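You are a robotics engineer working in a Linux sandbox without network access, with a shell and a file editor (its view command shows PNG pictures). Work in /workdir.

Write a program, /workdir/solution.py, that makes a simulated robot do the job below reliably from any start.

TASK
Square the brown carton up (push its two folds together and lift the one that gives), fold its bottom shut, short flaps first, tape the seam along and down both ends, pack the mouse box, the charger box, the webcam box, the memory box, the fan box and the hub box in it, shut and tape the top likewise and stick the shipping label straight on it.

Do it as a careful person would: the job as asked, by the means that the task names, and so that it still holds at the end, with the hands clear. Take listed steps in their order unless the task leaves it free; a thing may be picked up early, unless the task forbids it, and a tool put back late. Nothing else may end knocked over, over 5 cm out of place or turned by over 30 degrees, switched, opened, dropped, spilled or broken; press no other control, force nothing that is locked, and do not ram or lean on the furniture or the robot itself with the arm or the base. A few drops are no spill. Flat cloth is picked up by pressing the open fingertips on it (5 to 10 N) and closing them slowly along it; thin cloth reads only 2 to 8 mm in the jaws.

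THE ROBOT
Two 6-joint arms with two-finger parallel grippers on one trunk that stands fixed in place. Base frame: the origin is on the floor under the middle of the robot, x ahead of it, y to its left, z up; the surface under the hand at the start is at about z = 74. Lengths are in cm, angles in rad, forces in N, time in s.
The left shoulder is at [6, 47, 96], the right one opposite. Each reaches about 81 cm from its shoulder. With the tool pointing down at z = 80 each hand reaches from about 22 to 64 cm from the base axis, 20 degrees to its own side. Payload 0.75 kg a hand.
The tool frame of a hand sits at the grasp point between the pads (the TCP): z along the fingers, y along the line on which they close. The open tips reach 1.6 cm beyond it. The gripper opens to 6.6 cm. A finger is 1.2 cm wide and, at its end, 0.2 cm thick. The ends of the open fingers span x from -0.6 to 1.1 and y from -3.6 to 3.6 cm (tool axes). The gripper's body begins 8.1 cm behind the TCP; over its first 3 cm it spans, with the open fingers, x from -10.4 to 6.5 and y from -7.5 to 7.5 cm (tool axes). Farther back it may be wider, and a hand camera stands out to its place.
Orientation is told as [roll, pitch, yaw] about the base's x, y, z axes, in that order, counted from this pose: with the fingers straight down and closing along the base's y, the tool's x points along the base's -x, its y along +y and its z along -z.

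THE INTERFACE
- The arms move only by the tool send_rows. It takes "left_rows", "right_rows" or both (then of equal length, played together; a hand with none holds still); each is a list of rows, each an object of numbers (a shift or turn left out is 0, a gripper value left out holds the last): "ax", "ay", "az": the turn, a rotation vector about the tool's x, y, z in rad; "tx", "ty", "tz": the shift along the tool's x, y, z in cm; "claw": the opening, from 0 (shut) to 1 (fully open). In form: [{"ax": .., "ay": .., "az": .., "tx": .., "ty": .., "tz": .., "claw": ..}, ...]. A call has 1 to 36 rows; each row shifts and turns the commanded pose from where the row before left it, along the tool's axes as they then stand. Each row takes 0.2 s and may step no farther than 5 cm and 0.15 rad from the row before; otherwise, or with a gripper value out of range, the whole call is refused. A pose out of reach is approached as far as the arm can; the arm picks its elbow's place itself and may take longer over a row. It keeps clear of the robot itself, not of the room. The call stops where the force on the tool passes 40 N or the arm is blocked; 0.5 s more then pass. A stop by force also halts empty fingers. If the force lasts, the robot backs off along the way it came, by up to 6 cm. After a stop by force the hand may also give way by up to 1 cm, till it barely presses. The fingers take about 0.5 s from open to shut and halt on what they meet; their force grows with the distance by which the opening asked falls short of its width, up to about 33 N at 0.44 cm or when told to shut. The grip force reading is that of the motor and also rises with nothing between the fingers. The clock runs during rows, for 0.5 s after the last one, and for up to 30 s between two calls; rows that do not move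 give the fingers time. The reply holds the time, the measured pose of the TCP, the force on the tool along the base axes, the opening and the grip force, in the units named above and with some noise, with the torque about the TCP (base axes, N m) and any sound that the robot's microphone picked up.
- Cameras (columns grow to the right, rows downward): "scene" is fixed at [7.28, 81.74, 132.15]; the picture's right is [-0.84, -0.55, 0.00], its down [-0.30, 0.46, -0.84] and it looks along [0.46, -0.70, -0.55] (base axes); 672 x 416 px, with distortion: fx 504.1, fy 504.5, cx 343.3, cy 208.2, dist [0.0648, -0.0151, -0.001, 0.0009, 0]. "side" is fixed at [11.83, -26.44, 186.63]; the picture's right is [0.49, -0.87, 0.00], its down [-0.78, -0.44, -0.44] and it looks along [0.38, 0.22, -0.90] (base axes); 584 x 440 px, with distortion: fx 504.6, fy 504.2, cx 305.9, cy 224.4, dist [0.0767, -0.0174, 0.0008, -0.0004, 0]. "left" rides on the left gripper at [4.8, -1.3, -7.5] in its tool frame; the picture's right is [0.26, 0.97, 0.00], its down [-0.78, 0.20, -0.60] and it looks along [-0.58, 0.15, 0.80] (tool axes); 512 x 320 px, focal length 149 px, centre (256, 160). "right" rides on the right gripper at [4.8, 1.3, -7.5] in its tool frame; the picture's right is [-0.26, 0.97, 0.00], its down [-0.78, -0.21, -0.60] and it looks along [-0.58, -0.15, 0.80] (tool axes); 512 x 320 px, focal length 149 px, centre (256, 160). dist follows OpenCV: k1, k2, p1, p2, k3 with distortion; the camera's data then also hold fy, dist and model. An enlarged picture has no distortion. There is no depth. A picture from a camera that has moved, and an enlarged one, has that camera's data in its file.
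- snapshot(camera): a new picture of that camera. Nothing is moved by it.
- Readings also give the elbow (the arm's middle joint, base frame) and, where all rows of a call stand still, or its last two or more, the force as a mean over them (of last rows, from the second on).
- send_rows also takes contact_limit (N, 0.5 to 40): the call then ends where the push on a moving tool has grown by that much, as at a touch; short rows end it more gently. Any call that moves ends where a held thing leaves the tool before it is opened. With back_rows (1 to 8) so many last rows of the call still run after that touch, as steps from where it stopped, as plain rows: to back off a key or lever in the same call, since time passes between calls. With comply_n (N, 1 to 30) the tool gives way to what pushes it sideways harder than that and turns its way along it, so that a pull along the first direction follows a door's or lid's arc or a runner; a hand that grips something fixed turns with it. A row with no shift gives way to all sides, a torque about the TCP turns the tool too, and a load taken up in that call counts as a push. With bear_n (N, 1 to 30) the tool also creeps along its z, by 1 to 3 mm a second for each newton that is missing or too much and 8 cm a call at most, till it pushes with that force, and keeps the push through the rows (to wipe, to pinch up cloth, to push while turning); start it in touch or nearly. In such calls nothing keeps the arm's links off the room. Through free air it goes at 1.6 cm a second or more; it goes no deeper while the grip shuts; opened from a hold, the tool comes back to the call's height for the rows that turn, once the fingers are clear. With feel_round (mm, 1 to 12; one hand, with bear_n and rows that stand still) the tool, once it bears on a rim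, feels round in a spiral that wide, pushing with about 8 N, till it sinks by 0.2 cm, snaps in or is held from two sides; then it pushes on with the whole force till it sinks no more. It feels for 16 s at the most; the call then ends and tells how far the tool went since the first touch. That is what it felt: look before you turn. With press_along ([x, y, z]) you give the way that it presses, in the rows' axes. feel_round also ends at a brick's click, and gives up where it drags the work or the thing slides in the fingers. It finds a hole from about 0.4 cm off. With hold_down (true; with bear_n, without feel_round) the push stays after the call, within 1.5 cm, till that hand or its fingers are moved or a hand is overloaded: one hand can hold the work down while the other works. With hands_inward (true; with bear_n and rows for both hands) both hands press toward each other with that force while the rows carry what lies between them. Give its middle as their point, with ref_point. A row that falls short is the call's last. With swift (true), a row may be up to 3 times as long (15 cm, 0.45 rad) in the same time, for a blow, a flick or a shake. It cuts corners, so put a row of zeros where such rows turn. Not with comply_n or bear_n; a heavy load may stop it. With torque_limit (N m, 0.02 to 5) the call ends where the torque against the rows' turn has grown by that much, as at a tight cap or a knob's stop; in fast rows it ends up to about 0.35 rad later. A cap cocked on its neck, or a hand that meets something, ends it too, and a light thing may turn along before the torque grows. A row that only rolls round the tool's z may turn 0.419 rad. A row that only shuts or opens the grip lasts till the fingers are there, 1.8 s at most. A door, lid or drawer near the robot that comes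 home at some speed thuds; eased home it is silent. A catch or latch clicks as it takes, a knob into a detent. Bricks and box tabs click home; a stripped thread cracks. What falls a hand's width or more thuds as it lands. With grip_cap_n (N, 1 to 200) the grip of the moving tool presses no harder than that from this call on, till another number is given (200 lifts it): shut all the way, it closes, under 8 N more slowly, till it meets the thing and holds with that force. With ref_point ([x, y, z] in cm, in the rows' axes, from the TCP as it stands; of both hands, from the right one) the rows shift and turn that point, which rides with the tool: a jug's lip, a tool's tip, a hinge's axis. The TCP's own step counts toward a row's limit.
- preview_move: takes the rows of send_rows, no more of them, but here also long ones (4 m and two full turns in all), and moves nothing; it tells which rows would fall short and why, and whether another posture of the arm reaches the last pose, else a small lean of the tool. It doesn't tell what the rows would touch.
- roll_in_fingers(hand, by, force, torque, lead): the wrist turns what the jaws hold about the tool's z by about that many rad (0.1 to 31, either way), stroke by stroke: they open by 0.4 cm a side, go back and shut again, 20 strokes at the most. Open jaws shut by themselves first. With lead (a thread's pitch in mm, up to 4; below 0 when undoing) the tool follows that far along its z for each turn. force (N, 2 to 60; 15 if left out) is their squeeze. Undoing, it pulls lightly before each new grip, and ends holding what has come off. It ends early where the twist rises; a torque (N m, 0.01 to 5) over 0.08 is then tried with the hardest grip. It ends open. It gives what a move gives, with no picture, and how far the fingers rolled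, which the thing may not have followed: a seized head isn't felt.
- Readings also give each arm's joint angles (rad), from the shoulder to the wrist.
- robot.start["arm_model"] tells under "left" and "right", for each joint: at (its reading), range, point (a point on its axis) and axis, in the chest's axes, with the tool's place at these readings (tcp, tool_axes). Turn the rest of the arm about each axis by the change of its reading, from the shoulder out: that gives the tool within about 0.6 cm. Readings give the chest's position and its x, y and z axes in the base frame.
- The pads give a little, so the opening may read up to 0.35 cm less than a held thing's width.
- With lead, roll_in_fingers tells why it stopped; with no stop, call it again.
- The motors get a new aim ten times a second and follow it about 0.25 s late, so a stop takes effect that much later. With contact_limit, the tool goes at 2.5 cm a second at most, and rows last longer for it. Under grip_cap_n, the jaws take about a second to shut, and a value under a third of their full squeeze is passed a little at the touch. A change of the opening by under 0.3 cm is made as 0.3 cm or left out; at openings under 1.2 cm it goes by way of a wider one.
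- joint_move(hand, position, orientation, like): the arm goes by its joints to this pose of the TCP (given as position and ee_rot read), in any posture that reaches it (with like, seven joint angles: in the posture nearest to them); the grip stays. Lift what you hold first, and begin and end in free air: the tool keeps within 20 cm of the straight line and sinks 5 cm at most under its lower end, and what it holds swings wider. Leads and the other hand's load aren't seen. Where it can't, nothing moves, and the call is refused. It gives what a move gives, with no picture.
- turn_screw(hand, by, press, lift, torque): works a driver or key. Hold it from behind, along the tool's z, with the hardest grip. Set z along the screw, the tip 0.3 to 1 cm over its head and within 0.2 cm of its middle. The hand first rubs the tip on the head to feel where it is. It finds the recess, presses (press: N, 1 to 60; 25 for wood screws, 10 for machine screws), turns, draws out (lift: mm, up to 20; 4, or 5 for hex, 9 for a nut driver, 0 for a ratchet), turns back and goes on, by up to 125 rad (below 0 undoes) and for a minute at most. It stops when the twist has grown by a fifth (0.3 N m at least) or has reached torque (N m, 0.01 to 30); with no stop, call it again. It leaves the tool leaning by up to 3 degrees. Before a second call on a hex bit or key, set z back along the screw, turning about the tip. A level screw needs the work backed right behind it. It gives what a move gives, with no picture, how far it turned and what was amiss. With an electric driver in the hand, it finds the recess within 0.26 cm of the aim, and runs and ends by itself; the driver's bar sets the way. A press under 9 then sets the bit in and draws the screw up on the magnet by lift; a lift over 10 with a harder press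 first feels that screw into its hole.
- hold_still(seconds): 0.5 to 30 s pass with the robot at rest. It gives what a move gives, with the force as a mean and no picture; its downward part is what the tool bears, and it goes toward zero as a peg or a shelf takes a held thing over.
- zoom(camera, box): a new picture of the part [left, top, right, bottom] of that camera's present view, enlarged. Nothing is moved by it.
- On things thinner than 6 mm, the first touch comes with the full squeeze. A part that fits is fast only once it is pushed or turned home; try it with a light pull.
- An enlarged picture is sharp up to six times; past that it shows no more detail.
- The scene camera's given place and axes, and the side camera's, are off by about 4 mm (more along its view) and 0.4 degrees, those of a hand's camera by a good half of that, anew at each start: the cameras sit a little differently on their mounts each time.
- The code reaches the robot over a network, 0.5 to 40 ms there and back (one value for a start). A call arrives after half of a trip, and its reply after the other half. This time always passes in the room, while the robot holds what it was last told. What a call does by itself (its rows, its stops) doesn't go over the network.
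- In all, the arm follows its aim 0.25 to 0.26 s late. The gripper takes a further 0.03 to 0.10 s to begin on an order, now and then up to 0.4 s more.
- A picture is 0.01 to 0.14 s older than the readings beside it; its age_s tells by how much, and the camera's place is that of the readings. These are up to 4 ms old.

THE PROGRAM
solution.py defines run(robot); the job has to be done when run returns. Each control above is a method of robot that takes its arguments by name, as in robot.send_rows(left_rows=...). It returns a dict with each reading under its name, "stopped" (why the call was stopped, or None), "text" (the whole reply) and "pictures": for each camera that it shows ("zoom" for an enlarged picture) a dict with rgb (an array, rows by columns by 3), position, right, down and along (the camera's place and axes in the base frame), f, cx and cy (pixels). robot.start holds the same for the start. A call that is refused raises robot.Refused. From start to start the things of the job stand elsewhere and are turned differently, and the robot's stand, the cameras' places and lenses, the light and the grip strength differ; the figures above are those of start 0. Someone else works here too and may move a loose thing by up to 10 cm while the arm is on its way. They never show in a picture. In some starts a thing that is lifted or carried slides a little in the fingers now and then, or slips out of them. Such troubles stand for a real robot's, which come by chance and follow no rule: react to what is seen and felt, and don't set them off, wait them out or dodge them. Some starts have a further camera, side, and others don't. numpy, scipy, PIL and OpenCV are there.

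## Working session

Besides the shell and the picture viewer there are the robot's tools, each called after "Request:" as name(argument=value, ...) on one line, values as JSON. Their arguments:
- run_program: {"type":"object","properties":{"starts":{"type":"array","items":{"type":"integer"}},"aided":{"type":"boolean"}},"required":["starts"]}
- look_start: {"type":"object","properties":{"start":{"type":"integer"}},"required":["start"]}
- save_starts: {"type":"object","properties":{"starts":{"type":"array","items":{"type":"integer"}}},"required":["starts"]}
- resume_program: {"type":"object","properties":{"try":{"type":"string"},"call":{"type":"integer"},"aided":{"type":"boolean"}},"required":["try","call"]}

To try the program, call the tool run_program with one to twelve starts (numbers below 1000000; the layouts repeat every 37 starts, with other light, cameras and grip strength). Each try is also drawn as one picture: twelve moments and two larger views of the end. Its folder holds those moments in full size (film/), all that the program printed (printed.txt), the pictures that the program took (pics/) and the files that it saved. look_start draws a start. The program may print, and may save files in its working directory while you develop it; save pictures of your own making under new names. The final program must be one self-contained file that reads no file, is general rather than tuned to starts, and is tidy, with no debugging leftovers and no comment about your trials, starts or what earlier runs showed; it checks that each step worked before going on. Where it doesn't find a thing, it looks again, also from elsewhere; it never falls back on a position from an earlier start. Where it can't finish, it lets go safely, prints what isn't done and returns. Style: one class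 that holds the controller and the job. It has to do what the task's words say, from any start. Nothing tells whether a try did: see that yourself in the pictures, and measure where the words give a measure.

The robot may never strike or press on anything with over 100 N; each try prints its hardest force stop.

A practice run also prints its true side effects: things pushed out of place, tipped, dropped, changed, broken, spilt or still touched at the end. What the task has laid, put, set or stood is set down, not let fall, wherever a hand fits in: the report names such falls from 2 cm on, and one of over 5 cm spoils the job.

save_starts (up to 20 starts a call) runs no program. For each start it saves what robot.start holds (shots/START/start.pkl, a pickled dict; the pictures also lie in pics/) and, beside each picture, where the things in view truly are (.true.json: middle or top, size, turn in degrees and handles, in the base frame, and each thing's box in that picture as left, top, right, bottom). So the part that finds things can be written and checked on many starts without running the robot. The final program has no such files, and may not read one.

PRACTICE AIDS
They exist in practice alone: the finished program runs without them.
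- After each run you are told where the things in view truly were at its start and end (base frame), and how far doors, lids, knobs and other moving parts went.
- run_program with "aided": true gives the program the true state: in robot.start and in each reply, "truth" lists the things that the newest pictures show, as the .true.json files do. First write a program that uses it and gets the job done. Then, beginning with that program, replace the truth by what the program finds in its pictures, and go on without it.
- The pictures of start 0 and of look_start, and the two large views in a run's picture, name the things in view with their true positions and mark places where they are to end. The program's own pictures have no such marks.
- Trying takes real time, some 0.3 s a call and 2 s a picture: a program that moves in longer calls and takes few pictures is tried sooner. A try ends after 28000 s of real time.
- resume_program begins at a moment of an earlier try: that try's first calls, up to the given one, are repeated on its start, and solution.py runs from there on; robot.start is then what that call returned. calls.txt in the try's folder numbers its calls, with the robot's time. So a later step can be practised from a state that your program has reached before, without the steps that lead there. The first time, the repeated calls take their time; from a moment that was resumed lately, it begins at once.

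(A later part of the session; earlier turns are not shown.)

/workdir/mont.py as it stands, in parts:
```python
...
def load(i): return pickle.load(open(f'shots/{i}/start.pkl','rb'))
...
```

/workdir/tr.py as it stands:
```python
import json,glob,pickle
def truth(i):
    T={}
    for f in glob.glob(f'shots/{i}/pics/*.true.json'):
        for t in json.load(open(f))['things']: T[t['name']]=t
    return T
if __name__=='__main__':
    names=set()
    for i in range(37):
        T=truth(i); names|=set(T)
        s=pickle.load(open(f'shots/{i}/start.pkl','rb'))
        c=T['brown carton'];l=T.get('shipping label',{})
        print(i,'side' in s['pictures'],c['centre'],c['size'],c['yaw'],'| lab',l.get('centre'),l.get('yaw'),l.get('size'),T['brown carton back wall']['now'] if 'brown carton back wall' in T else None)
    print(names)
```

View /workdir/v/m.png

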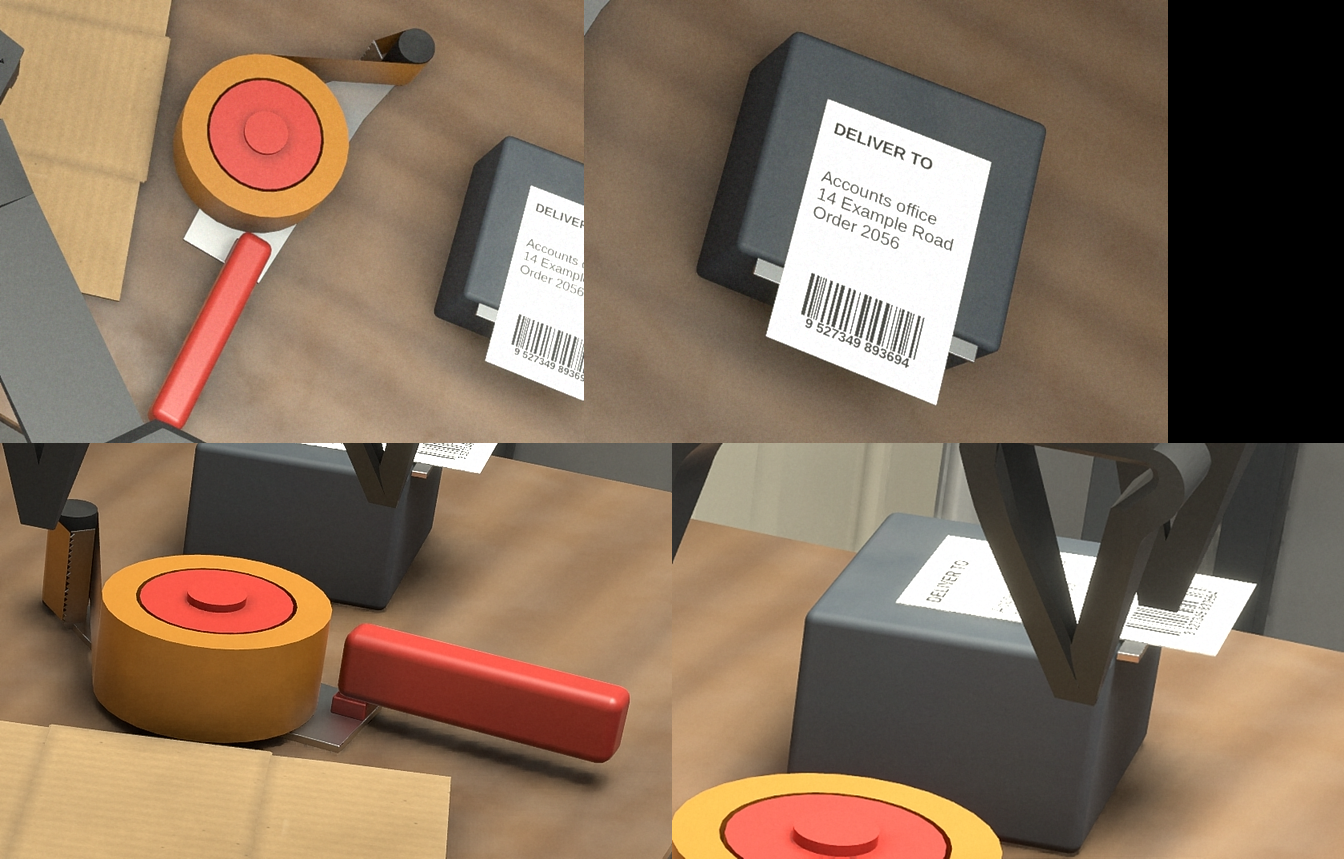

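View /workdir/v/m2.png

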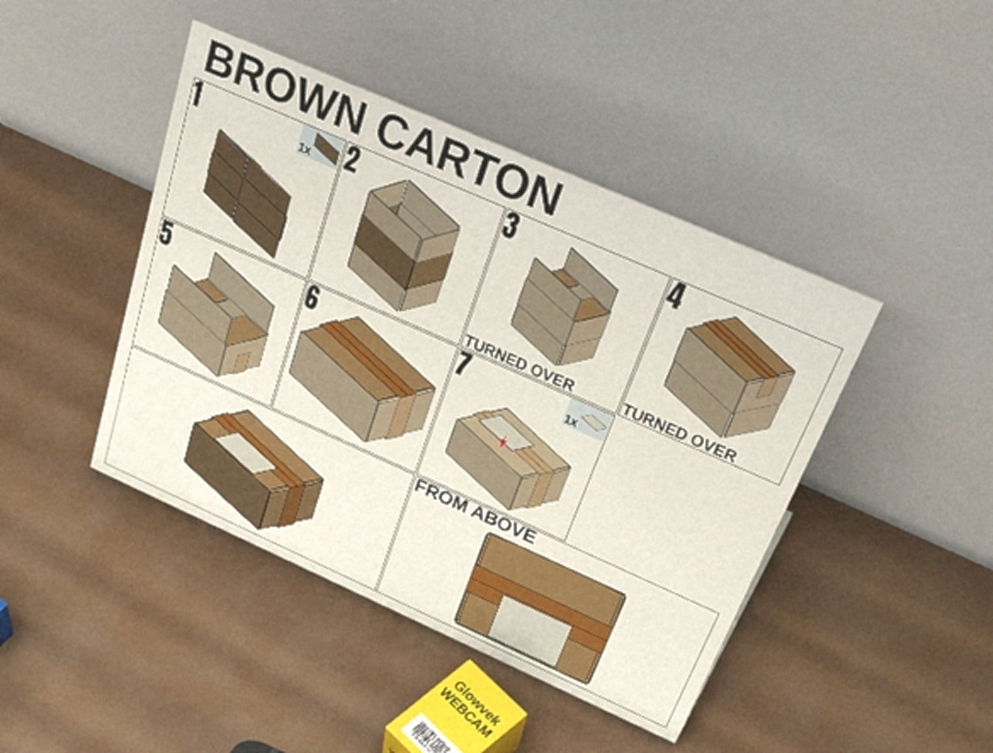

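```bash
cd /workdir; cat > tr2.py <<'E'
from tr import *
import numpy as np
items=['mouse','charger','webcam','memory','fan','hub']
sz={}
for i in range(37):
    T=truth(i)
    s=pickle.load(open(f'shots/{i}/start.pkl','rb'))
    c=T.get('brown carton',{});l=T.get('shipping label',{})
    for n,t in T.items():
        if 'size' in t: sz.setdefault(n,set()).add(tuple(t['size']))
    w=T.get('brown carton left wall',{})
    print(i,int('side' in s['pictures']),c.get('centre',[0,0])[:2],c.get('yaw'),'L',l.get('centre',[0,0])[:2],l.get('yaw'),' '.join('%d,%d'%tuple(T[k+' box']['centre'][:2]) if k+' box' in T else '?' for k in items), w.get('now'))
print(sz)
E
python3 tr2.py
cat > solution.py <<'E'
def run(robot):
    import numpy as np, time, os
    print(os.getcwd(), os.listdir('.'))
    try: print(open('/workdir/tr.py').read()[:30])
    except Exception as e: print('noread',e)
    print([a for a in dir(robot) if not a.startswith('_')])
    def show(r): print(r['t'],r['left_position'],r['left_ee_rot'],r['left_force'],r['right_position'],r['right_ee_rot'],r['stopped'],list(r.get('pictures',{})),len(r.get('truth',[])))
    t=time.time()
    r=robot.send_rows(left_rows=[{'tz':-1}]*5); show(r); print(r['text'],list(r.keys()),time.time()-t)
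    for k in range(3):
        t=time.time(); r=robot.send_rows(left_rows=[{'tz':0}]); show(r); print(time.time()-t)
    for k in range(2):
        r=robot.send_rows(left_rows=[{'tz':1}]*5); show(r)
        r=robot.send_rows(left_rows=[{'tz':-1}]*5); show(r)
    r=robot.send_rows(left_rows=[{'tx':-3,'ay':.1}]*3); show(r)
    r=robot.send_rows(left_rows=[{'tx':3,'ay':-.1}]*3); show(r)
    r=robot.preview_move(left_rows=[{'tx':-60}]); print(r['text'],list(r.keys()))
    r=robot.hold_still(seconds=1); show(r)
E
```

```text
0 1 [39.1, 2.4] -73.0 L [47.0, -50.6] -83.0 54,21 32,23 65,-10 42,21 36,41 66,40 2.0
1 1 [38.3, 0.1] -60.0 L [49.6, -48.4] -85.0 47,19 48,30 62,34 32,25 37,43 58,22 2.0
2 1 [42.0, 12.6] -89.0 L [57.3, -41.5] -74.0 36,30 41,40 49,29 69,39 56,42 61,15 2.0
3 1 [42.5, 5.9] -77.0 L [61.4, -43.8] -104.0 42,24 55,46 59,33 46,37 57,20 35,35 2.0
4 1 [44.5, 1.3] -91.0 L [64.2, -56.7] -97.0 33,18 42,34 63,16 45,21 65,-11 55,27 2.0
5 1 [41.7, -3.6] -82.0 L [48.9, -55.9] -86.0 34,18 35,33 60,9 54,34 51,13 69,30 2.0
6 1 [43.0, 13.0] -90.0 L [53.5, -37.5] -90.0 49,50 32,31 48,29 64,42 36,49 64,8 2.0
7 1 [38.3, 10.3] -70.0 L [61.9, -39.9] -82.0 47,34 32,45 61,29 44,44 53,48 60,19 2.0
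8 1 [43.0, 8.0] -90.0 L [53.5, -42.5] -90.0 33,27 30,40 51,28 66,32 45,41 63,43 2.0
9 1 [40.9, 15.3] -82.0 L [47.3, -32.7] -85.0 39,37 37,55 62,10 67,36 51,38 54,57 2.0
10 1 [41.1, 10.6] -91.0 L [62.4, -37.4] -89.0 70,46 42,31 52,47 36,43 61,27 70,33 2.0
11 1 [43.0, 13.0] -90.0 L [53.5, -37.5] -90.0 31,37 34,50 46,29 62,34 65,11 56,46 2.0
12 1 [42.7, 14.2] -79.0 L [57.4, -37.9] -97.0 45,34 37,39 60,26 56,44 64,8 50,56 2.0
13 1 [43.0, 13.0] -90.0 L [53.5, -37.5] -90.0 36,51 33,34 63,13 54,48 57,30 66,43 2.0
14 1 [47.0, 4.5] -83.0 L [59.3, -50.2] -117.0 38,47 60,35 57,26 46,36 43,20 35,27 2.0
15 1 [0, 0] None L [55.5, -49.7] -103.0 32,26 49,41 62,17 62,28 52,23 72,21 2.0
16 1 [43.0, 13.0] -90.0 L [53.5, -37.5] -90.0 56,30 33,48 44,39 50,49 36,37 61,16 2.0
17 1 [38.0, 1.4] -70.0 L [57.7, -50.2] -95.0 41,23 51,36 57,5 59,19 73,28 61,42 2.0
18 1 [39.7, 4.2] -82.0 L [54.1, -50.1] -54.0 33,25 67,28 54,21 36,38 52,29 44,24 2.0
19 1 [29.0, 15.2] -82.0 L [43.7, -37.6] -109.0 58,12 38,45 52,-2 55,53 41,32 58,42 2.0
20 1 [44.6, 18.7] -95.0 L [47.0, -41.0] -63.0 31,41 34,55 65,35 52,51 48,37 63,14 2.0
21 1 [41.9, 10.7] -77.0 L [62.7, -38.5] -101.0 39,31 38,44 62,36 57,47 30,32 57,20 2.0
22 1 [0, 0] None L [53.5, -52.5] -90.0 38,36 31,15 64,10 55,32 50,18 63,23 2.0
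23 1 [32.9, 5.0] -71.0 L [54.4, -45.6] -67.0 36,25 30,39 51,42 63,35 58,16 48,20 2.0
24 1 [43.0, 11.5] -75.0 L [51.9, -41.0] -76.0 39,38 58,39 53,31 58,53 33,50 44,51 2.0
25 1 [47.7, -1.1] -126.0 L [59.0, -46.9] -102.0 32,21 50,19 43,42 49,32 31,32 68,30 2.0
26 1 [48.0, 8.0] -90.0 L [58.5, -42.5] -90.0 39,31 41,43 55,46 52,27 62,28 70,32 2.0
27 1 [0, 0] None L [54.1, -37.0] -103.0 43,37 50,46 46,56 67,45 59,35 65,21 2.0
28 1 [47.4, 8.8] -98.0 L [63.7, -44.0] -117.0 40,28 29,25 64,20 31,48 64,10 54,27 2.0
29 1 [29.1, 9.5] -84.0 L [37.5, -44.7] -105.0 37,31 59,39 54,5 40,48 63,26 49,21 2.0
30 1 [45.2, 17.3] -92.0 L [43.2, -32.7] -106.0 32,36 32,59 46,38 54,61 56,36 49,51 2.0
31 1 [38.7, 2.1] -83.0 L [47.4, -51.8] -118.0 32,25 37,40 59,5 54,32 43,26 68,28 2.0
32 1 [48.0, 13.0] -90.0 L [58.5, -37.5] -90.0 39,36 69,36 66,10 58,48 50,37 72,44 2.0
33 1 [43.0, 3.0] -90.0 L [53.5, -47.5] -90.0 32,34 46,23 62,9 59,31 53,41 57,20 2.0
34 1 [43.0, 13.0] -90.0 L [53.5, -37.5] -90.0 45,31 64,48 57,34 34,37 66,32 52,48 2.0
35 1 [37.7, 14.5] -68.0 L [54.6, -40.7] -92.0 32,34 34,50 56,37 46,42 61,11 67,37 2.0
36 1 [48.6, 2.2] -83.0 L [67.1, -38.8] -88.0 36,22 46,42 56,41 34,38 66,27 50,22 2.0
{'brown carton': {(22.0, 10.1, 0.4)}, 'mouse box': {(5.6, 9.6, 3.8)}, 'brown carton inside': {(20.8, 14.8)}, 'charger box': {(4.8, 9.0, 3.4)}, 'webcam box': {(5.0, 7.0, 4.6)}, 'memory box': {(4.2, 8.0, 2.0)}, 'fan box': {(5.4, 5.6, 2.4)}, 'hub box': {(3.6, 7.4, 2.4)}, 'shipping label': {(7.6, 11.4, 0.0)}, 'red tape gun': {(30.7, 12.5, 5.8)}, 'label feeder': {(12.0, 11.8, 7.5)}}
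```

Request:
run_program(starts=[0], aided=true)

```text
start 0: the program ran to its end; ended at 14 s after 12 calls; force stops 0; side effects: none; picture: runs/004_start0/film.png
truly, at the start (base frame, cm): brown carton middle [39.1, 2.4, 74.2], turned -73.0 degrees; mouse box middle [54.9, 21.6, 75.9], turned -101.0 degrees; brown carton inside top [34.8, 1.1, 82.3], turned -73.0 degrees; charger box middle [32.4, 23.2, 75.7], turned 78.0 degrees; webcam box middle [65.2, -10.1, 76.3], turned -109.0 degrees; memory box middle [42.1, 21.8, 75.0], turned -161.0 degrees; fan box middle [36.3, 41.8, 75.2], turned 177.0 degrees; hub box middle [66.7, 40.3, 75.2], turned -7.0 degrees; shipping label middle [47.0, -50.6, 81.5], turned -83.0 degrees; brown carton back bottom flap middle [35.1, -15.5, 75.1], turned to 0.0 degrees (shut 90.0, open 0.0); brown carton back wall middle [43.8, -12.8, 75.1], turned to 178.0 degrees (shut 90.0, open 0.0); brown carton front bottom flap middle [30.4, -0.2, 74.2], turned to 0.0 degrees (shut 90.0, open 0.0); brown carton left bottom flap middle [29.9, 2.8, 74.8], turned to 0.0 degrees (shut 90.0, open 0.0); brown carton left wall middle [38.2, 5.3, 74.8], turned to 2.0 degrees (shut 90.0, open 0.0); brown carton back top flap middle [52.5, -10.2, 75.1], turned to 0.0 degrees (shut 90.0, open 0.0); brown carton front top flap middle [47.8, 5.1, 74.2], turned to 0.0 degrees (shut 90.0, open 0.0)
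truly, at the end (base frame, cm): brown carton middle [39.1, 2.4, 74.2], turned -73.0 degrees; mouse box middle [54.9, 21.6, 75.9], turned -101.0 degrees; brown carton inside top [34.8, 1.1, 82.3], turned -73.0 degrees; charger box middle [32.4, 23.2, 75.7], turned 78.0 degrees; webcam box middle [65.2, -10.1, 76.3], turned -109.0 degrees; memory box middle [42.1, 21.8, 75.0], turned -161.0 degrees; fan box middle [36.3, 41.8, 75.2], turned 177.0 degrees; hub box middle [66.7, 40.3, 75.2], turned -7.0 degrees; shipping label middle [47.0, -50.6, 81.5], turned -83.0 degrees; brown carton back bottom flap middle [35.1, -15.5, 75.1], turned to 0.0 degrees (shut 90.0, open 0.0); brown carton back wall middle [43.8, -12.8, 75.1], turned to 178.0 degrees (shut 90.0, open 0.0); brown carton front bottom flap middle [30.4, -0.2, 74.2], turned to 0.0 degrees (shut 90.0, open 0.0); brown carton left bottom flap middle [29.9, 2.8, 74.8], turned to 0.0 degrees (shut 90.0, open 0.0); brown carton left wall middle [38.2, 5.3, 74.8], turned to 2.0 degrees (shut 90.0, open 0.0); brown carton back top flap middle [52.5, -10.2, 75.1], turned to 0.0 degrees (shut 90.0, open 0.0); brown carton front top flap middle [47.8, 5.1, 74.2], turned to 0.0 degrees (shut 90.0, open 0.0)
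truly, parts that move: brown carton back bottom flap turns from 90 (shut) to 0 (open) degrees: 0 at the start, 0 to 0 on the way, 0 at the end; brown carton back wall turns from 90 (shut) to 0 (open) degrees: 178 at the start, 178 to 178 on the way, 178 at the end; brown carton front bottom flap turns from 90 (shut) to 0 (open) degrees: 0 at the start, 0 to 0 on the way, 0 at the end; brown carton left bottom flap turns from 90 (shut) to 0 (open) degrees: 0 at the start, 0 to 0 on the way, 0 at the end; brown carton left wall turns from 90 (shut) to 0 (open) degrees: 2 at the start, 2 to 2 on the way, 2 at the end; brown carton back top flap turns from 90 (shut) to 0 (open) degrees: 0 at the start, 0 to 0 on the way, 0 at the end; brown carton front top flap turns from 90 (shut) to 0 (open) degrees: 0 at the start, 0 to 0 on the way, 0 at the end
6, 0.0]
left_width: 6.61
left_finger_force: 0.0
left_joint angles: [0.717, 0.168, 0.0, 1.251, 0.0, 1.733, 0.716]
left_elbow: [14.19, 39.9, 124.61]
right_position: [33.86, -10.14, 97.42]
right_ee_rot: [-0.01, 0.01, 0.002]
right_force: [-1.3, -2.2, -1.0]
right_torque: [0.09, -0.13, -0.02]
right_width: 6.61
right_finger_force: 0.1
right_joint angles: [0.923, 0.386, 0.0, 1.325, 0.002, 1.447, 0.92]
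right_elbow: [16.09, -33.6, 121.6]
left joints allow a turn about the tool's z of: [3.665, -2.269]
chest position: [-0.0, 0.0, 96.0]
chest axes: [[1.0, 0.0, 0.0], [0.0, 1.0, 0.0], [0.0, 0.0, 1.0]] ['stopped', 'text', 't', 'left_position', 'left_ee_rot', 'left_force', 'left_torque', 'left_width', 'left_finger_force', 'left_joint angles', 'left_elbow', 'right_position', 'right_ee_rot', 'right_force', 'right_torque', 'right_width', 'right_finger_force', 'right_joint angles', 'right_elbow', "left joints allow a turn about the tool's z of", 'chest position', 'chest axes', 'truth', 'pictures'] 0.3424336910247803
2.3 [36.41, 20.52, 109.26] [0.007, 0.005, -0.002] [-5.1, 5.2, -5.1] [33.87, -10.14, 97.42] [-0.01, 0.01, 0.002] None [] 16
0.16875815391540527
3.0 [36.41, 20.51, 109.28] [0.007, 0.005, -0.002] [-4.9, 4.5, -4.5] [33.87, -10.14, 97.43] [-0.01, 0.01, 0.002] None [] 16
0.16442394256591797
3.7 [36.42, 20.5, 109.29] [0.007, 0.005, -0.002] [-4.7, 4.5, -4.0] [33.87, -10.14, 97.43] [-0.01, 0.01, 0.002] None [] 16
0.16981124877929688
5.2 [36.59, 20.32, 104.33] [0.01, 0.01, -0.002] [3.9, -3.1, 2.8] [33.88, -10.14, 97.44] [-0.01, 0.01, 0.002] None [] 16
6.7 [36.48, 20.41, 109.19] [0.007, 0.005, -0.002] [-5.8, 4.9, -4.0] [33.88, -10.14, 97.45] [-0.01, 0.01, 0.002] None [] 16
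8.2 [36.67, 20.22, 104.14] [0.012, 0.011, -0.002] [3.4, -2.2, 2.5] [33.89, -10.14, 97.45] [-0.01, 0.01, 0.002] None [] 16
9.8 [36.47, 20.39, 109.2] [0.007, 0.007, -0.002] [-5.1, 5.0, -4.1] [33.89, -10.14, 97.47] [-0.01, 0.01, 0.002] None [] 16
11.1 [43.88, 20.1, 108.57] [0.009, 0.251, 0.0] [-3.1, 2.1, -0.7] [33.9, -10.15, 97.47] [-0.01, 0.01, 0.0] None [] 16
12.3 [35.52, 20.11, 109.06] [0.019, -0.028, -0.004] [5.2, -5.7, 4.1] [33.9, -10.14, 97.47] [-0.01, 0.01, 0.0] None [] 16
left hand would fall short: row 1 (row 1: the arm is stretched; short by 45.9 cm and 0.0 rad; no clear posture reaches the last pose from here) ['stopped', 'text', 'left hand would fall short', 'truth', 'pictures']
13.8 [35.49, 20.09, 109.06] [0.019, -0.035, -0.004] [6.0, -4.3, 3.3] [33.9, -10.15, 97.48] [-0.01, 0.01, 0.0] None [] 16
```

```bash
cd /workdir; head -c 900 runs/004_start0/printed.txt; echo; cat runs/004_start0/calls.txt | cut -c1-200; python3 -c "
from tr import *
for i in range(37):
    T=truth(i)
    if 'red tape gun' in T: print(i,{k:v for k,v in T['red tape gun'].items() if k not in('name','box')}, [ (k,v) for k,v in T.get('label feeder',{}).items() if k in('centre','yaw')])
print([n for n in truth(15)])
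" | cut -c1-330 | head -40
```

```text
/workdir/runs/004_start0 ['.link', 'solution.py', 'printed.txt', 'pics']
import json,glob,pickle
def tr
['Refused', 'start']
1.6 [36.39, 20.5, 109.2] [0.007, 0.005, -0.002] [-5.7, 4.8, -4.1] [33.86, -10.14, 97.42] [-0.01, 0.01, 0.002] None [] 16
t: 1.6
left_position: [36.39, 20.5, 109.2]
left_ee_rot: [0.007, 0.005, -0.002]
left_force: [-5.7, 4.8, -4.1]
left_torque: [-0.11, -0.06, 0.0]
left_width: 6.61
left_finger_force: 0.0
left_joint angles: [0.717, 0.168, 0.0, 1.251, 0.0, 1.733, 0.716]
left_elbow: [14.19, 39.9, 124.61]
right_position: [33.86, -10.14, 97.42]
right_ee_rot: [-0.01, 0.01, 0.002]
right_force: [-1.3, -2.2, -1.0]
right_torque: [0.09, -0.13, -0.02]
right_width: 6.61
right_finger_force: 0.1
right_joint angles: [0.923, 0.386, 0.0, 1.325, 0.002, 1.447, 0.92]
right_elbow: [16.09, -33.6, 121.6]
left joints allow a turn about the tool's z of: [3.665, -2.269]
chest position: [-0.0, 0
1 1.6 s send_rows
2 2.3 s send_rows
3 3.0 s send_rows
4 3.7 s send_rows
5 5.2 s send_rows
6 6.7 s send_rows
7 8.2 s send_rows
8 9.8 s send_rows
9 11.1 s send_rows
10 12.3 s send_rows
11 12.3 s preview_move
12 13.8 s hold_still
2 {'centre': [45.2, -20.8, 76.9], 'size': [30.7, 12.5, 5.8], 'yaw': -5.0, 'tilt': 0, 'foot_top_z': [74.0, 79.8], 'handles': [[35.8, -21.7, 76.9]]} []
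11 {'centre': [44.9, -22.5, 76.9], 'size': [30.7, 12.5, 5.8], 'yaw': 0.0, 'tilt': 0, 'foot_top_z': [74.0, 79.8], 'handles': [[35.5, -24.2, 76.9]]} []
19 {'centre': [42.2, -20.9, 76.9], 'size': [30.7, 12.5, 5.8], 'yaw': -7.0, 'tilt': 0, 'foot_top_z': [74.0, 79.8], 'handles': [[32.7, -21.5, 76.9]]} [('centre', [46.2, -38.4, 77.7]), ('yaw', -109.0)]
34 {'centre': [44.9, -22.5, 76.9], 'size': [30.7, 12.5, 5.8], 'yaw': 0.0, 'tilt': 0, 'foot_top_z': [74.0, 79.8], 'handles': [[35.5, -24.2, 76.9]]} []
['mouse box', 'brown carton inside', 'charger box', 'webcam box', 'memory box', 'fan box', 'hub box', 'shipping label', 'brown carton back wall', 'brown carton back bottom flap', 'brown carton right wall', 'brown carton right bottom flap', 'brown carton back top flap', 'brown carton left bottom flap', 'brown carton front bottom 
```

```bash
cd /workdir; cat > camerr.py <<'E'
import json,pickle,numpy as np
from scipy.optimize import least_squares
from scipy.spatial.transform import Rotation as Rot
np.set_printoptions(precision=2,suppress=True,linewidth=150)
def corners(t):
    a=np.radians(t['yaw']);R=np.array([[np.cos(a),-np.sin(a),0],[np.sin(a),np.cos(a),0],[0,0,1]])
    s=np.array(t['size'])/2
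    return np.array([t['centre']+R@(s*[i,j,k]) for i in(-1,1) for j in(-1,1) for k in(-1,1)])
for cam in ['left','right','side','scene']:
  print(cam)
  for i in range(12):
    s=pickle.load(open(f'shots/{i}/start.pkl','rb')); p=s['pictures'][cam]
    th=[t for t in json.load(open(f'shots/{i}/pics/000_{cam}.true.json'))['things'] if 'size' in t and 'centre' in t and 'box' in t]
    H,W=p['rgb'].shape[:2]
    th=[t for t in th if t['box'][0]>0 and t['box'][1]>0 and t['box'][2]<W-1 and t['box'][3]<H-1 and ('box' in t['name'] or 'label' in t['name'])]
    if len(th)<3: continue
    R=np.array([p['right'],p['down'],p['along']])
    def res(x):
        o=[]
        for t in th:
            q=(corners(t)-p['position']-x[3:])@Rot.from_rotvec(x[:3]).as_matrix()@R.T
            n=q[:,:2]/q[:,2:]
            if 'dist' in p: r2=(n**2).sum(1,keepdims=True); n=n*(1+p['dist'][0]*r2+p['dist'][1]*r2**2)
            u=n*p['f']+[p['cx'],p['cy']]
            o+=list(np.r_[u.min(0),u.max(0)]-t['box'])
        return np.r_[o,x[3:]*0.3]
    r=least_squares(res,np.zeros(6),loss='soft_l1')
    print(i,len(th),'rot',np.degrees(r.x[:3]),'pos',r.x[3:],'rms',np.sqrt(np.mean(r.fun**2)).round(2),np.sqrt(np.mean(res(np.zeros(6))**2)).round(2))
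E
python3 camerr.py
```

```text
left
0 6 rot [-1.16  1.27 -0.16] pos [0.22 0.82 0.12] rms 4.4 5.1
1 6 rot [-2.78  0.55  3.16] pos [-0.06  0.07  0.9 ] rms 0.29 3.76
2 5 rot [ 2.99 -1.28  0.3 ] pos [-0.06  0.35 -0.4 ] rms 0.34 7.26
3 6 rot [ 1.64 -1.6  -1.53] pos [-1.34  1.31 -0.6 ] rms 5.45 8.94
4 5 rot [ 4.76 -2.15 -3.  ] pos [ 0.27 -0.26 -0.3 ] rms 2.08 7.2
5 6 rot [ 2.23 -0.09 -0.45] pos [ 0.29 -0.07 -0.06] rms 0.33 3.3
6 5 rot [-2.67  2.17  0.84] pos [ 0.75  0.29 -0.24] rms 4.2 5.78
7 6 rot [ 1.98 -0.71 -2.64] pos [-0.02  0.3   0.03] rms 1.18 3.91
8 4 rot [-1.14 -1.24  6.18] pos [ 0.06 -0.26  0.12] rms 5.63 8.75
9 6 rot [ 4.16  0.52 -2.21] pos [ 0.04  0.21 -0.05] rms 5.92 9.49
10 5 rot [ 0.03  2.89 -0.24] pos [ 0.59 -0.25  0.78] rms 0.38 3.96
11 5 rot [-3.22  3.47  1.77] pos [0.1  0.29 0.72] rms 0.3 7.76
right
0 3 rot [-1.01 -0.16  2.07] pos [-0.    0.    0.28] rms 4.56 6.89
1 4 rot [0.29 3.09 3.4 ] pos [ 1.35 -1.5   1.15] rms 11.74 13.76
2 6 rot [ 3.1  -0.23  1.46] pos [-0.96  0.1   0.34] rms 7.49 21.02
4 4 rot [ 3.68  4.   -0.25] pos [ 0.73 -0.29  0.76] rms 1.24 15.81
7 4 rot [0.13 0.76 1.7 ] pos [-0.1  -0.17  0.3 ] rms 11.51 11.28
8 5 rot [0.3  2.57 0.91] pos [ 0.14 -1.97  0.8 ] rms 9.97 10.96
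9 5 rot [-0.88 -1.27 -3.52] pos [-1.21  1.58  0.13] rms 7.62 10.53
10 4 rot [4.28 7.63 4.77] pos [ 7.38 -9.3   3.04] rms 8.79 9.98
11 3 rot [1.57 0.69 1.68] pos [-0.41  0.17 -0.25] rms 2.3 8.22
side
0 7 rot [0.65 0.4  0.34] pos [ 0.61 -1.06 -0.44] rms 1.53 2.67
1 7 rot [ 0.38 -0.56  0.24] pos [-0.96 -1.5  -1.28] rms 0.55 1.64
2 7 rot [ 0.26  0.48 -0.04] pos [ 0.79 -1.01  0.09] rms 0.9 1.83
3 7 rot [-0.05  1.23  0.13] pos [ 2.79 -0.72  1.04] rms 4.87 4.98
4 7 rot [0.7  0.84 0.24] pos [ 1.5  -1.98  1.66] rms 5.5 5.6
5 7 rot [1.02 0.78 0.24] pos [ 1.78 -2.3   0.86] rms 4.57 4.67
6 7 rot [ 0.33 -0.97  0.03] pos [-1.68 -0.99 -0.56] rms 3.94 4.17
7 7 rot [0.26 0.1  0.04] pos [ 0.53 -0.85  1.07] rms 1.92 2.49
8 7 rot [ 0.07 -0.02  0.1 ] pos [ 0.13 -0.21  0.47] rms 0.46 1.09
9 7 rot [-0.66  0.07 -0.32] pos [0.17 1.08 0.2 ] rms 5.42 5.83
10 7 rot [ 0.31 -0.03  0.2 ] pos [ 0.05 -0.18  0.03] rms 0.47 1.58
11 7 rot [ 0.39 -0.07 -0.07] pos [-0.25 -0.89  0.19] rms 5.33 5.36
scene
0 7 rot [ 0.39  0.36 -0.31] pos [-0.03  0.14  0.09] rms 0.47 3.66
1 7 rot [ 0.05 -0.44  0.38] pos [-0.14  0.72 -0.25] rms 0.94 2.99
2 7 rot [-0.26 -0.16 -0.02] pos [-0.57  0.54  0.29] rms 0.37 1.54
3 7 rot [-0.27  0.22  0.02] pos [0.02 0.17 0.31] rms 0.31 1.94
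4 7 rot [-0.35  0.37 -0.01] pos [ 0.45  0.24 -0.15] rms 0.78 1.05
5 7 rot [-0.2  -0.36 -0.01] pos [ 0.1  -0.56 -0.45] rms 0.49 2.04
6 7 rot [-0.17 -0.16 -0.18] pos [-0.92  1.13  0.67] rms 2.19 3.08
7 7 rot [-0.14  0.46 -0.07] pos [ 0.55  0.18 -0.17] rms 0.52 2.16
8 7 rot [-0.06 -0.01  0.03] pos [ 0.25 -0.08 -0.19] rms 0.41 1.03
9 7 rot [-0.05  0.18  0.13] pos [-0.17 -0.28  0.24] rms 0.36 1.41
10 7 rot [ 0.11 -0.11 -0.3 ] pos [-0.48  0.52  0.27] rms 0.4 1.83
11 7 rot [ 0.18 -0.18  0.07] pos [ 0.3  -0.68 -0.04] rms 0.71 1.9
```

Request:
save_starts(starts=[1000,2001,3002,4003,5004,6005,7006,8007,9008,10009,511000,612001,713002,814003,915004,16005,17006,18007,19008,20009])

```text
shots/1000: start.pkl, pics/000_scene.true.json, pics/000_right.true.json, pics/000_left.true.json, pics/000_side.true.json
shots/2001: start.pkl, pics/000_scene.true.json, pics/000_right.true.json, pics/000_left.true.json, pics/000_side.true.json
shots/3002: start.pkl, pics/000_scene.true.json, pics/000_right.true.json, pics/000_left.true.json, pics/000_side.true.json
shots/4003: start.pkl, pics/000_scene.true.json, pics/000_right.true.json, pics/000_left.true.json, pics/000_side.true.json
shots/5004: start.pkl, pics/000_scene.true.json, pics/000_right.true.json, pics/000_left.true.json, pics/000_side.true.json
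shots/6005: start.pkl, pics/000_scene.true.json, pics/000_right.true.json, pics/000_left.true.json, pics/000_side.true.json
shots/7006: start.pkl, pics/000_scene.true.json, pics/000_right.true.json, pics/000_left.true.json, pics/000_side.true.json
shots/8007: start.pkl, pics/000_scene.true.json, pics/000_right.true.json, pics/000_left.true.json, pics/000_side.true.json
shots/9008: start.pkl, pics/000_scene.true.json, pics/000_right.true.json, pics/000_left.true.json, pics/000_side.true.json
shots/10009: start.pkl, pics/000_scene.true.json, pics/000_right.true.json, pics/000_left.true.json, pics/000_side.true.json
shots/511000: start.pkl, pics/000_scene.true.json, pics/000_right.true.json, pics/000_left.true.json, pics/000_side.true.json
shots/612001: start.pkl, pics/000_scene.true.json, pics/000_right.true.json, pics/000_left.true.json, pics/000_side.true.json
shots/713002: start.pkl, pics/000_scene.true.json, pics/000_right.true.json, pics/000_left.true.json, pics/000_side.true.json
shots/814003: start.pkl, pics/000_scene.true.json, pics/000_right.true.json, pics/000_left.true.json, pics/000_side.true.json
shots/915004: start.pkl, pics/000_scene.true.json, pics/000_right.true.json, pics/000_left.true.json, pics/000_side.true.json
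shots/16005: start.pkl, pics/000_scene.true.json, pics/000_right.true.json, pics/000_left.true.json, pics/000_side.true.json
shots/17006: start.pkl, pics/000_scene.true.json, pics/000_right.true.json, pics/000_left.true.json, pics/000_side.true.json
shots/18007: start.pkl, pics/000_scene.true.json, pics/000_right.true.json, pics/000_left.true.json, pics/000_side.true.json
shots/19008: start.pkl, pics/000_scene.true.json, pics/000_right.true.json, pics/000_left.true.json, pics/000_side.true.json
shots/20009: start.pkl, pics/000_scene.true.json, pics/000_right.true.json, pics/000_left.true.json, pics/000_side.true.json
```

```bash
cd /workdir; cat > lib0.py <<'E'
import numpy as np, cv2, time
from scipy.spatial.transform import Rotation as Rot
np.set_printoptions(precision=2,suppress=True,linewidth=170)
R0=np.diag([-1.,1.,-1.])
LOG=open('log.txt','w',buffering=1)
def log(*a): print(*a,file=LOG)
def meas(r,h): return np.array(r[h+'_position'],float), Rot.from_euler('xyz',r[h+'_ee_rot']).as_matrix()@R0
def rv(R): return Rot.from_matrix(R).as_rotvec()
def ex(v): return Rot.from_rotvec(v).as_matrix()
E
cat > solution.py <<'E'
import sys; sys.path.insert(0,'/workdir')
from lib0 import *
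def run(robot):
    r=robot.start
    p,R=meas(r,'left')
    def go(rows,**k):
        nonlocal p,R
        r=robot.send_rows(left_rows=rows,**k)
        for w in rows:
            p=p+R@[w.get('tx',0),w.get('ty',0),w.get('tz',0)]
            R=R@ex([w.get('ax',0),w.get('ay',0),w.get('az',0)])
        pm,Rm=meas(r,'left')
        log(r['t'],len(rows),rows[0],'err',pm-p,np.degrees(rv(Rm@R.T)),'p',pm,'F',r['left_force'],r['stopped'])
        return r
    go([{'tz':-1}]*3)
    go([{'ay':.1}]*3); go([{}]*5); go([{'ay':.02}]);go([{'ay':.02}]);go([{'ay':.02}]);go([{}]*5)
    go([{'ay':-.12}]*3); go([{}]*5)
    go([{'ay':.1}]*3);go([{'ay':-.1}]*3);go([{'ay':.1}]*3);go([{'ay':-.1}]*3)
    go([{'ax':.1}]*3);go([{'ax':-.1}]*3);go([{'ax':.1}]*3);go([{'ax':-.1}]*3)
    go([{'az':.1}]*3);go([{'az':-.1}]*3)
    go([{'tx':-2}]*4);go([{'tx':2}]*4);go([{'tx':-2}]*4);go([{'tx':2}]*4)
    for k in range(4): go([{'tx':-.2}])
    for k in range(4): go([{'tx':.2}])
    go([{'ty':-2,'claw':0}]*8)
    go([{'tz':2}]*13)
    for k in range(9): go([{'tz':.8}])
    for k in range(2): go([{}]*3)
    for k in range(6): go([{'tz':-.8}])
E
```

```text
(no output)
```

Request:
run_program(starts=[0])

```text
start 0: the program ran to its end; ended at 50 s after 50 calls; force stops 0; side effects: none; picture: runs/006_start0/film.png
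truly, at the start (base frame, cm): brown carton middle [39.1, 2.4, 74.2], turned -73.0 degrees; mouse box middle [54.9, 21.6, 75.9], turned -101.0 degrees; brown carton inside top [34.8, 1.1, 82.3], turned -73.0 degrees; charger box middle [32.4, 23.2, 75.7], turned 78.0 degrees; webcam box middle [65.2, -10.1, 76.3], turned -109.0 degrees; memory box middle [42.1, 21.8, 75.0], turned -161.0 degrees; fan box middle [36.3, 41.8, 75.2], turned 177.0 degrees; hub box middle [66.7, 40.3, 75.2], turned -7.0 degrees; shipping label middle [47.0, -50.6, 81.5], turned -83.0 degrees; brown carton back bottom flap middle [35.1, -15.5, 75.1], turned to 0.0 degrees (shut 90.0, open 0.0); brown carton back wall middle [43.8, -12.8, 75.1], turned to 178.0 degrees (shut 90.0, open 0.0); brown carton front bottom flap middle [30.4, -0.2, 74.2], turned to 0.0 degrees (shut 90.0, open 0.0); brown carton left bottom flap middle [29.9, 2.8, 74.8], turned to 0.0 degrees (shut 90.0, open 0.0); brown carton left wall middle [38.2, 5.3, 74.8], turned to 2.0 degrees (shut 90.0, open 0.0); brown carton back top flap middle [52.5, -10.2, 75.1], turned to 0.0 degrees (shut 90.0, open 0.0); brown carton front top flap middle [47.8, 5.1, 74.2], turned to 0.0 degrees (shut 90.0, open 0.0)
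truly, at the end (base frame, cm): brown carton middle [39.1, 2.5, 74.2], turned -73.0 degrees; mouse box middle [54.9, 21.6, 75.9], turned -101.0 degrees; brown carton inside top [34.8, 1.2, 82.3], turned -73.0 degrees; charger box middle [32.4, 23.2, 75.7], turned 78.0 degrees; webcam box middle [65.2, -10.1, 76.3], turned -109.0 degrees; memory box middle [42.1, 21.8, 75.0], turned -161.0 degrees; fan box middle [36.3, 41.8, 75.2], turned 177.0 degrees; hub box middle [66.7, 40.3, 75.2], turned -7.0 degrees; shipping label middle [47.0, -50.6, 81.5], turned -83.0 degrees; brown carton left wall middle [38.2, 5.3, 74.8], turned to 2.0 degrees (shut 90.0, open 0.0); brown carton left bottom flap middle [29.9, 2.8, 74.8], turned to 0.0 degrees (shut 90.0, open 0.0); brown carton front bottom flap middle [30.4, -0.2, 74.2], turned to 0.1 degrees (shut 90.0, open 0.0); brown carton left top flap middle [46.6, 7.9, 74.8], turned to 0.0 degrees (shut 90.0, open 0.0); brown carton front top flap middle [47.8, 5.2, 74.2], turned to 0.0 degrees (shut 90.0, open 0.0); brown carton back wall middle [43.8, -12.8, 75.1], turned to 178.0 degrees (shut 90.0, open 0.0); brown carton back bottom flap middle [35.1, -15.5, 75.1], turned to 0.0 degrees (shut 90.0, open 0.0)
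truly, parts that move: brown carton back bottom flap turns from 90 (shut) to 0 (open) degrees: 0 at the start, 0 to 0 on the way, 0 at the end; brown carton back wall turns from 90 (shut) to 0 (open) degrees: 178 at the start, 178 to 178 on the way, 178 at the end; brown carton front bottom flap turns from 90 (shut) to 0 (open) degrees: 0 at the start, 0 to 0.1 on the way, 0.1 at the end; brown carton left bottom flap turns from 90 (shut) to 0 (open) degrees: 0 at the start, 0 to 0 on the way, 0 at the end; brown carton left wall turns from 90 (shut) to 0 (open) degrees: 2 at the start, 2 to 2 on the way, 2 at the end; brown carton back top flap turns from 90 (shut) to 0 (open) degrees: 0 at the start, 0 to 0 on the way, 0 at the end; brown carton front top flap turns from 90 (shut) to 0 (open) degrees: 0 at the start, 0 to 0 on the way, 0 at the end; brown carton left top flap turns from 90 (shut) to 0 (open) degrees: 0 at the start, 0 to 0 on the way, 0 at the end
```

```bash
cd /workdir; cat $(ls -d runs/* | tail -1)/log.txt
```

```text
1.2 3 {'tz': -1} err [-0.09  0.1  -0.02] [ 0.06 -0.11 -0.12] p [ 36.46  20.44 107.11] F [-5.6, 4.0, -3.8] None
2.3 3 {'ay': 0.1} err [-0.14  0.11  0.25] [-0.13 -0.63 -0.  ] p [ 36.41  20.45 107.38] F [-5.9, 5.9, -4.3] None
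3.8 5 {} err [-0.14  0.08  0.29] [-0.35 -0.52  0.01] p [ 36.41  20.42 107.42] F [-6.7, 4.0, -3.3] None
4.5 1 {'ay': 0.02} err [-0.19  0.14  0.2 ] [-0.03 -0.29 -0.05] p [ 36.36  20.48 107.33] F [-6.7, 5.4, -4.7] None
5.2 1 {'ay': 0.02} err [-0.24  0.17  0.19] [-0.14 -0.63 -0.02] p [ 36.31  20.51 107.32] F [-6.8, 4.6, -4.3] None
5.9 1 {'ay': 0.02} err [-0.22  0.12  0.21] [-0.03 -0.34 -0.18] p [ 36.33  20.46 107.34] F [-7.8, 5.1, -4.0] None
7.5 5 {} err [-0.21  0.12  0.26] [-0.03 -0.23 -0.18] p [ 36.34  20.46 107.39] F [-7.0, 5.4, -4.2] None
8.6 3 {'ay': -0.12} err [ 0.23 -0.06 -0.63] [ 0.4   1.09 -0.12] p [ 36.78  20.28 106.5 ] F [6.5, -5.1, 2.8] None
10.1 5 {} err [ 0.21 -0.04 -0.66] [ 0.46  0.86 -0.18] p [ 36.76  20.3  106.47] F [5.2, -4.2, 2.9] None
11.2 3 {'ay': 0.1} err [-0.08  0.2   0.14] [ 0.14 -0.63 -0.09] p [ 36.47  20.54 107.27] F [-6.8, 4.4, -5.0] None
12.3 3 {'ay': -0.1} err [ 0.34 -0.19 -0.65] [ 0.46  0.97 -0.3 ] p [ 36.89  20.15 106.48] F [5.6, -5.9, 3.6] None
13.4 3 {'ay': 0.1} err [-0.06  0.09  0.16] [-0.13 -0.74  0.23] p [ 36.49  20.43 107.29] F [-6.8, 4.2, -5.1] None
14.6 3 {'ay': -0.1} err [ 0.25 -0.18 -0.68] [ 0.4   1.09 -0.18] p [ 36.8   20.16 106.45] F [5.5, -4.6, 3.3] None
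15.7 3 {'ax': 0.1} err [ 0.28 -0.11 -0.54] [0.86 0.57 0.1 ] p [ 36.83  20.23 106.59] F [6.4, -4.1, 2.3] None
16.8 3 {'ax': -0.1} err [-0.1   0.18  0.1 ] [-0.4  -0.23  0.12] p [ 36.45  20.52 107.23] F [-5.3, 5.1, -4.7] None
17.9 3 {'ax': 0.1} err [ 0.21 -0.13 -0.58] [1.09 0.69 0.1 ] p [ 36.76  20.21 106.55] F [6.1, -4.6, 2.9] None
19.0 3 {'ax': -0.1} err [-0.16  0.26  0.2 ] [-0.63 -0.12  0.12] p [ 36.39  20.6  107.33] F [-5.4, 5.4, -4.3] None
20.1 3 {'az': 0.1} err [-0.16  0.21  0.19] [-0.09 -0.22  0.4 ] p [ 36.39  20.55 107.32] F [-3.5, 3.3, -3.8] None
21.2 3 {'az': -0.1} err [-0.13  0.18  0.2 ] [-0.23 -0.34 -0.51] p [ 36.42  20.52 107.33] F [-0.3, 0.5, 0.5] None
22.6 4 {'tx': -2} err [-0.17  0.06  0.02] [-0.11 -0.    0.12] p [ 44.38  20.4  107.06] F [-7.2, 5.0, -4.7] None
23.9 4 {'tx': 2} err [ 0.51 -0.09 -0.53] [0.69 0.75 0.1 ] p [ 37.06  20.25 106.6 ] F [5.2, -5.3, 3.1] None
25.2 4 {'tx': -2} err [-0.18  0.11  0.33] [-0.11 -0.06  0.12] p [ 44.37  20.45 107.37] F [-8.5, 5.5, -5.2] None
26.5 4 {'tx': 2} err [ 0.43 -0.06 -0.51] [0.69 0.75 0.1 ] p [ 36.98  20.28 106.62] F [6.6, -4.8, 3.4] None
27.2 1 {'tx': -0.2} err [ 0.17 -0.07 -0.53] [ 0.69  0.86 -0.01] p [ 36.92  20.27 106.6 ] F [3.9, -2.9, 1.6] None
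27.9 1 {'tx': -0.2} err [-0.03 -0.07 -0.52] [ 0.69  0.74 -0.01] p [ 36.92  20.27 106.61] F [0.5, -0.8, -1.1] None
28.7 1 {'tx': -0.2} err [-0.15 -0.07 -0.42] [0.57 0.69 0.1 ] p [ 37.    20.27 106.7 ] F [-3.4, 3.1, -3.8] None
29.4 1 {'tx': -0.2} err [-0.21  0.02 -0.29] [0.46 0.46 0.11] p [ 37.14  20.36 106.83] F [-3.8, 3.0, -3.7] None
30.1 1 {'tx': 0.2} err [ 0.01  0.01 -0.27] [0.4  0.46 0.11] p [ 37.16  20.35 106.85] F [-1.5, 1.4, -1.5] None
30.8 1 {'tx': 0.2} err [ 0.2  -0.08 -0.28] [ 0.4   0.34 -0.01] p [ 37.15  20.26 106.85] F [2.9, -3.0, 2.8] None
31.5 1 {'tx': 0.2} err [ 0.26 -0.15 -0.36] [ 0.4   0.46 -0.01] p [ 37.01  20.19 106.77] F [6.2, -3.5, 2.8] None
32.2 1 {'tx': 0.2} err [ 0.33 -0.18 -0.54] [ 0.57  0.69 -0.01] p [ 36.88  20.16 106.59] F [6.0, -4.2, 3.9] None
34.4 8 {'ty': -2, 'claw': 0} err [0.08 1.05 0.15] [-0.   -0.23 -0.  ] p [ 36.63   5.39 107.14] F [-3.9, 5.7, -2.4] None
37.5 13 {'tz': 2} err [-0.04  0.73  0.52] [-0.4  -0.52  0.12] p [36.23  5.31 81.51] F [1.1, -0.9, 1.7] None
38.2 1 {'tz': 0.8} err [0.02 0.66 0.44] [-0.4  -0.52  0.12] p [36.28  5.24 80.63] F [1.3, -1.1, 1.8] None
38.9 1 {'tz': 0.8} err [0.08 0.64 0.52] [-0.4  -0.52  0.12] p [36.33  5.23 79.91] F [1.1, -1.9, 0.6] None
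39.6 1 {'tz': 0.8} err [0.03 0.68 0.41] [-0.11 -0.34  0.06] p [36.27  5.28 79.  ] F [-0.8, 2.1, 1.7] None
40.4 1 {'tz': 0.8} err [0.09 0.58 0.52] [-0.29 -0.46  0.12] p [36.32  5.19 78.31] F [-0.2, 0.4, 2.0] None
41.1 1 {'tz': 0.8} err [0.14 0.56 0.71] [-0.4  -0.52  0.12] p [36.36  5.17 77.7 ] F [0.6, -1.4, 1.9] None
41.8 1 {'tz': 0.8} err [0.16 0.53 0.61] [-0.29 -0.52  0.12] p [36.37  5.15 76.8 ] F [1.3, -1.0, 1.5] None
42.5 1 {'tz': 0.8} err [0.23 0.49 1.18] [-0.52 -0.63  0.12] p [36.43  5.12 76.57] F [-5.1, 6.2, 11.7] None
43.2 1 {'tz': 0.8} err [0.35 0.36 1.94] [-0.92 -0.86  0.06] p [36.55  5.   76.53] F [-7.9, 9.7, 20.0] None
43.9 1 {'tz': 0.8} err [0.49 0.12 2.75] [-1.49 -1.32  0.11] p [36.68  4.76 76.54] F [-9.0, 12.5, 26.4] None
45.0 3 {} err [0.51 0.1  2.75] [-1.49 -1.32  0.11] p [36.7   4.74 76.54] F [-9.1, 12.1, 25.9] None
46.2 3 {} err [0.53 0.07 2.75] [-1.6  -1.32  0.06] p [36.72  4.71 76.54] F [-9.4, 11.4, 25.2] None
46.9 1 {'tz': -0.8} err [0.52 0.07 1.95] [-1.6  -1.32  0.06] p [36.72  4.71 76.54] F [-4.5, 6.0, 21.1] None
47.6 1 {'tz': -0.8} err [0.51 0.08 1.17] [-1.49 -1.32  0.11] p [36.71  4.71 76.56] F [3.0, -5.1, 12.7] None
48.3 1 {'tz': -0.8} err [0.31 0.35 0.41] [-0.8  -0.86  0.12] p [36.52  4.97 76.6 ] F [2.9, -3.4, 4.3] None
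49.0 1 {'tz': -0.8} err [ 0.09  0.68 -0.41] [ 0.   -0.23  0.11] p [36.31  5.29 76.58] F [1.9, -2.9, 1.6] None
49.7 1 {'tz': -0.8} err [-0.11  1.01 -1.18] [0.97 0.46 0.21] p [36.12  5.62 76.61] F [2.4, -3.4, -2.3] None
50.5 1 {'tz': -0.8} err [-0.24  1.25 -1.68] [1.49 0.86 0.2 ] p [36.    5.85 76.91] F [1.9, -3.0, -2.1] None
```

```bash
cd /workdir; ls runs/006_start0/film runs/006_start0; python3 -c "
import cv2
print(cv2.imread('runs/006_start0/film.png').shape)
import glob
print([cv2.imread(f).shape for f in sorted(glob.glob('runs/006_start0/film/*'))][:2])"
```

```text
runs/006_start0:
calls.txt
film
film.png
log.txt
pics
printed.txt
solution.py

runs/006_start0/film:
00_0s.png
01_5s.png
02_11s.png
03_17s.png
04_23s.png
05_28s.png
06_28s.png
07_34s.png
08_40s.png
09_45s.png
10_50s.png
11_50s.png
(1000, 1280, 3)
[(400, 640, 3), (400, 640, 3)]
```

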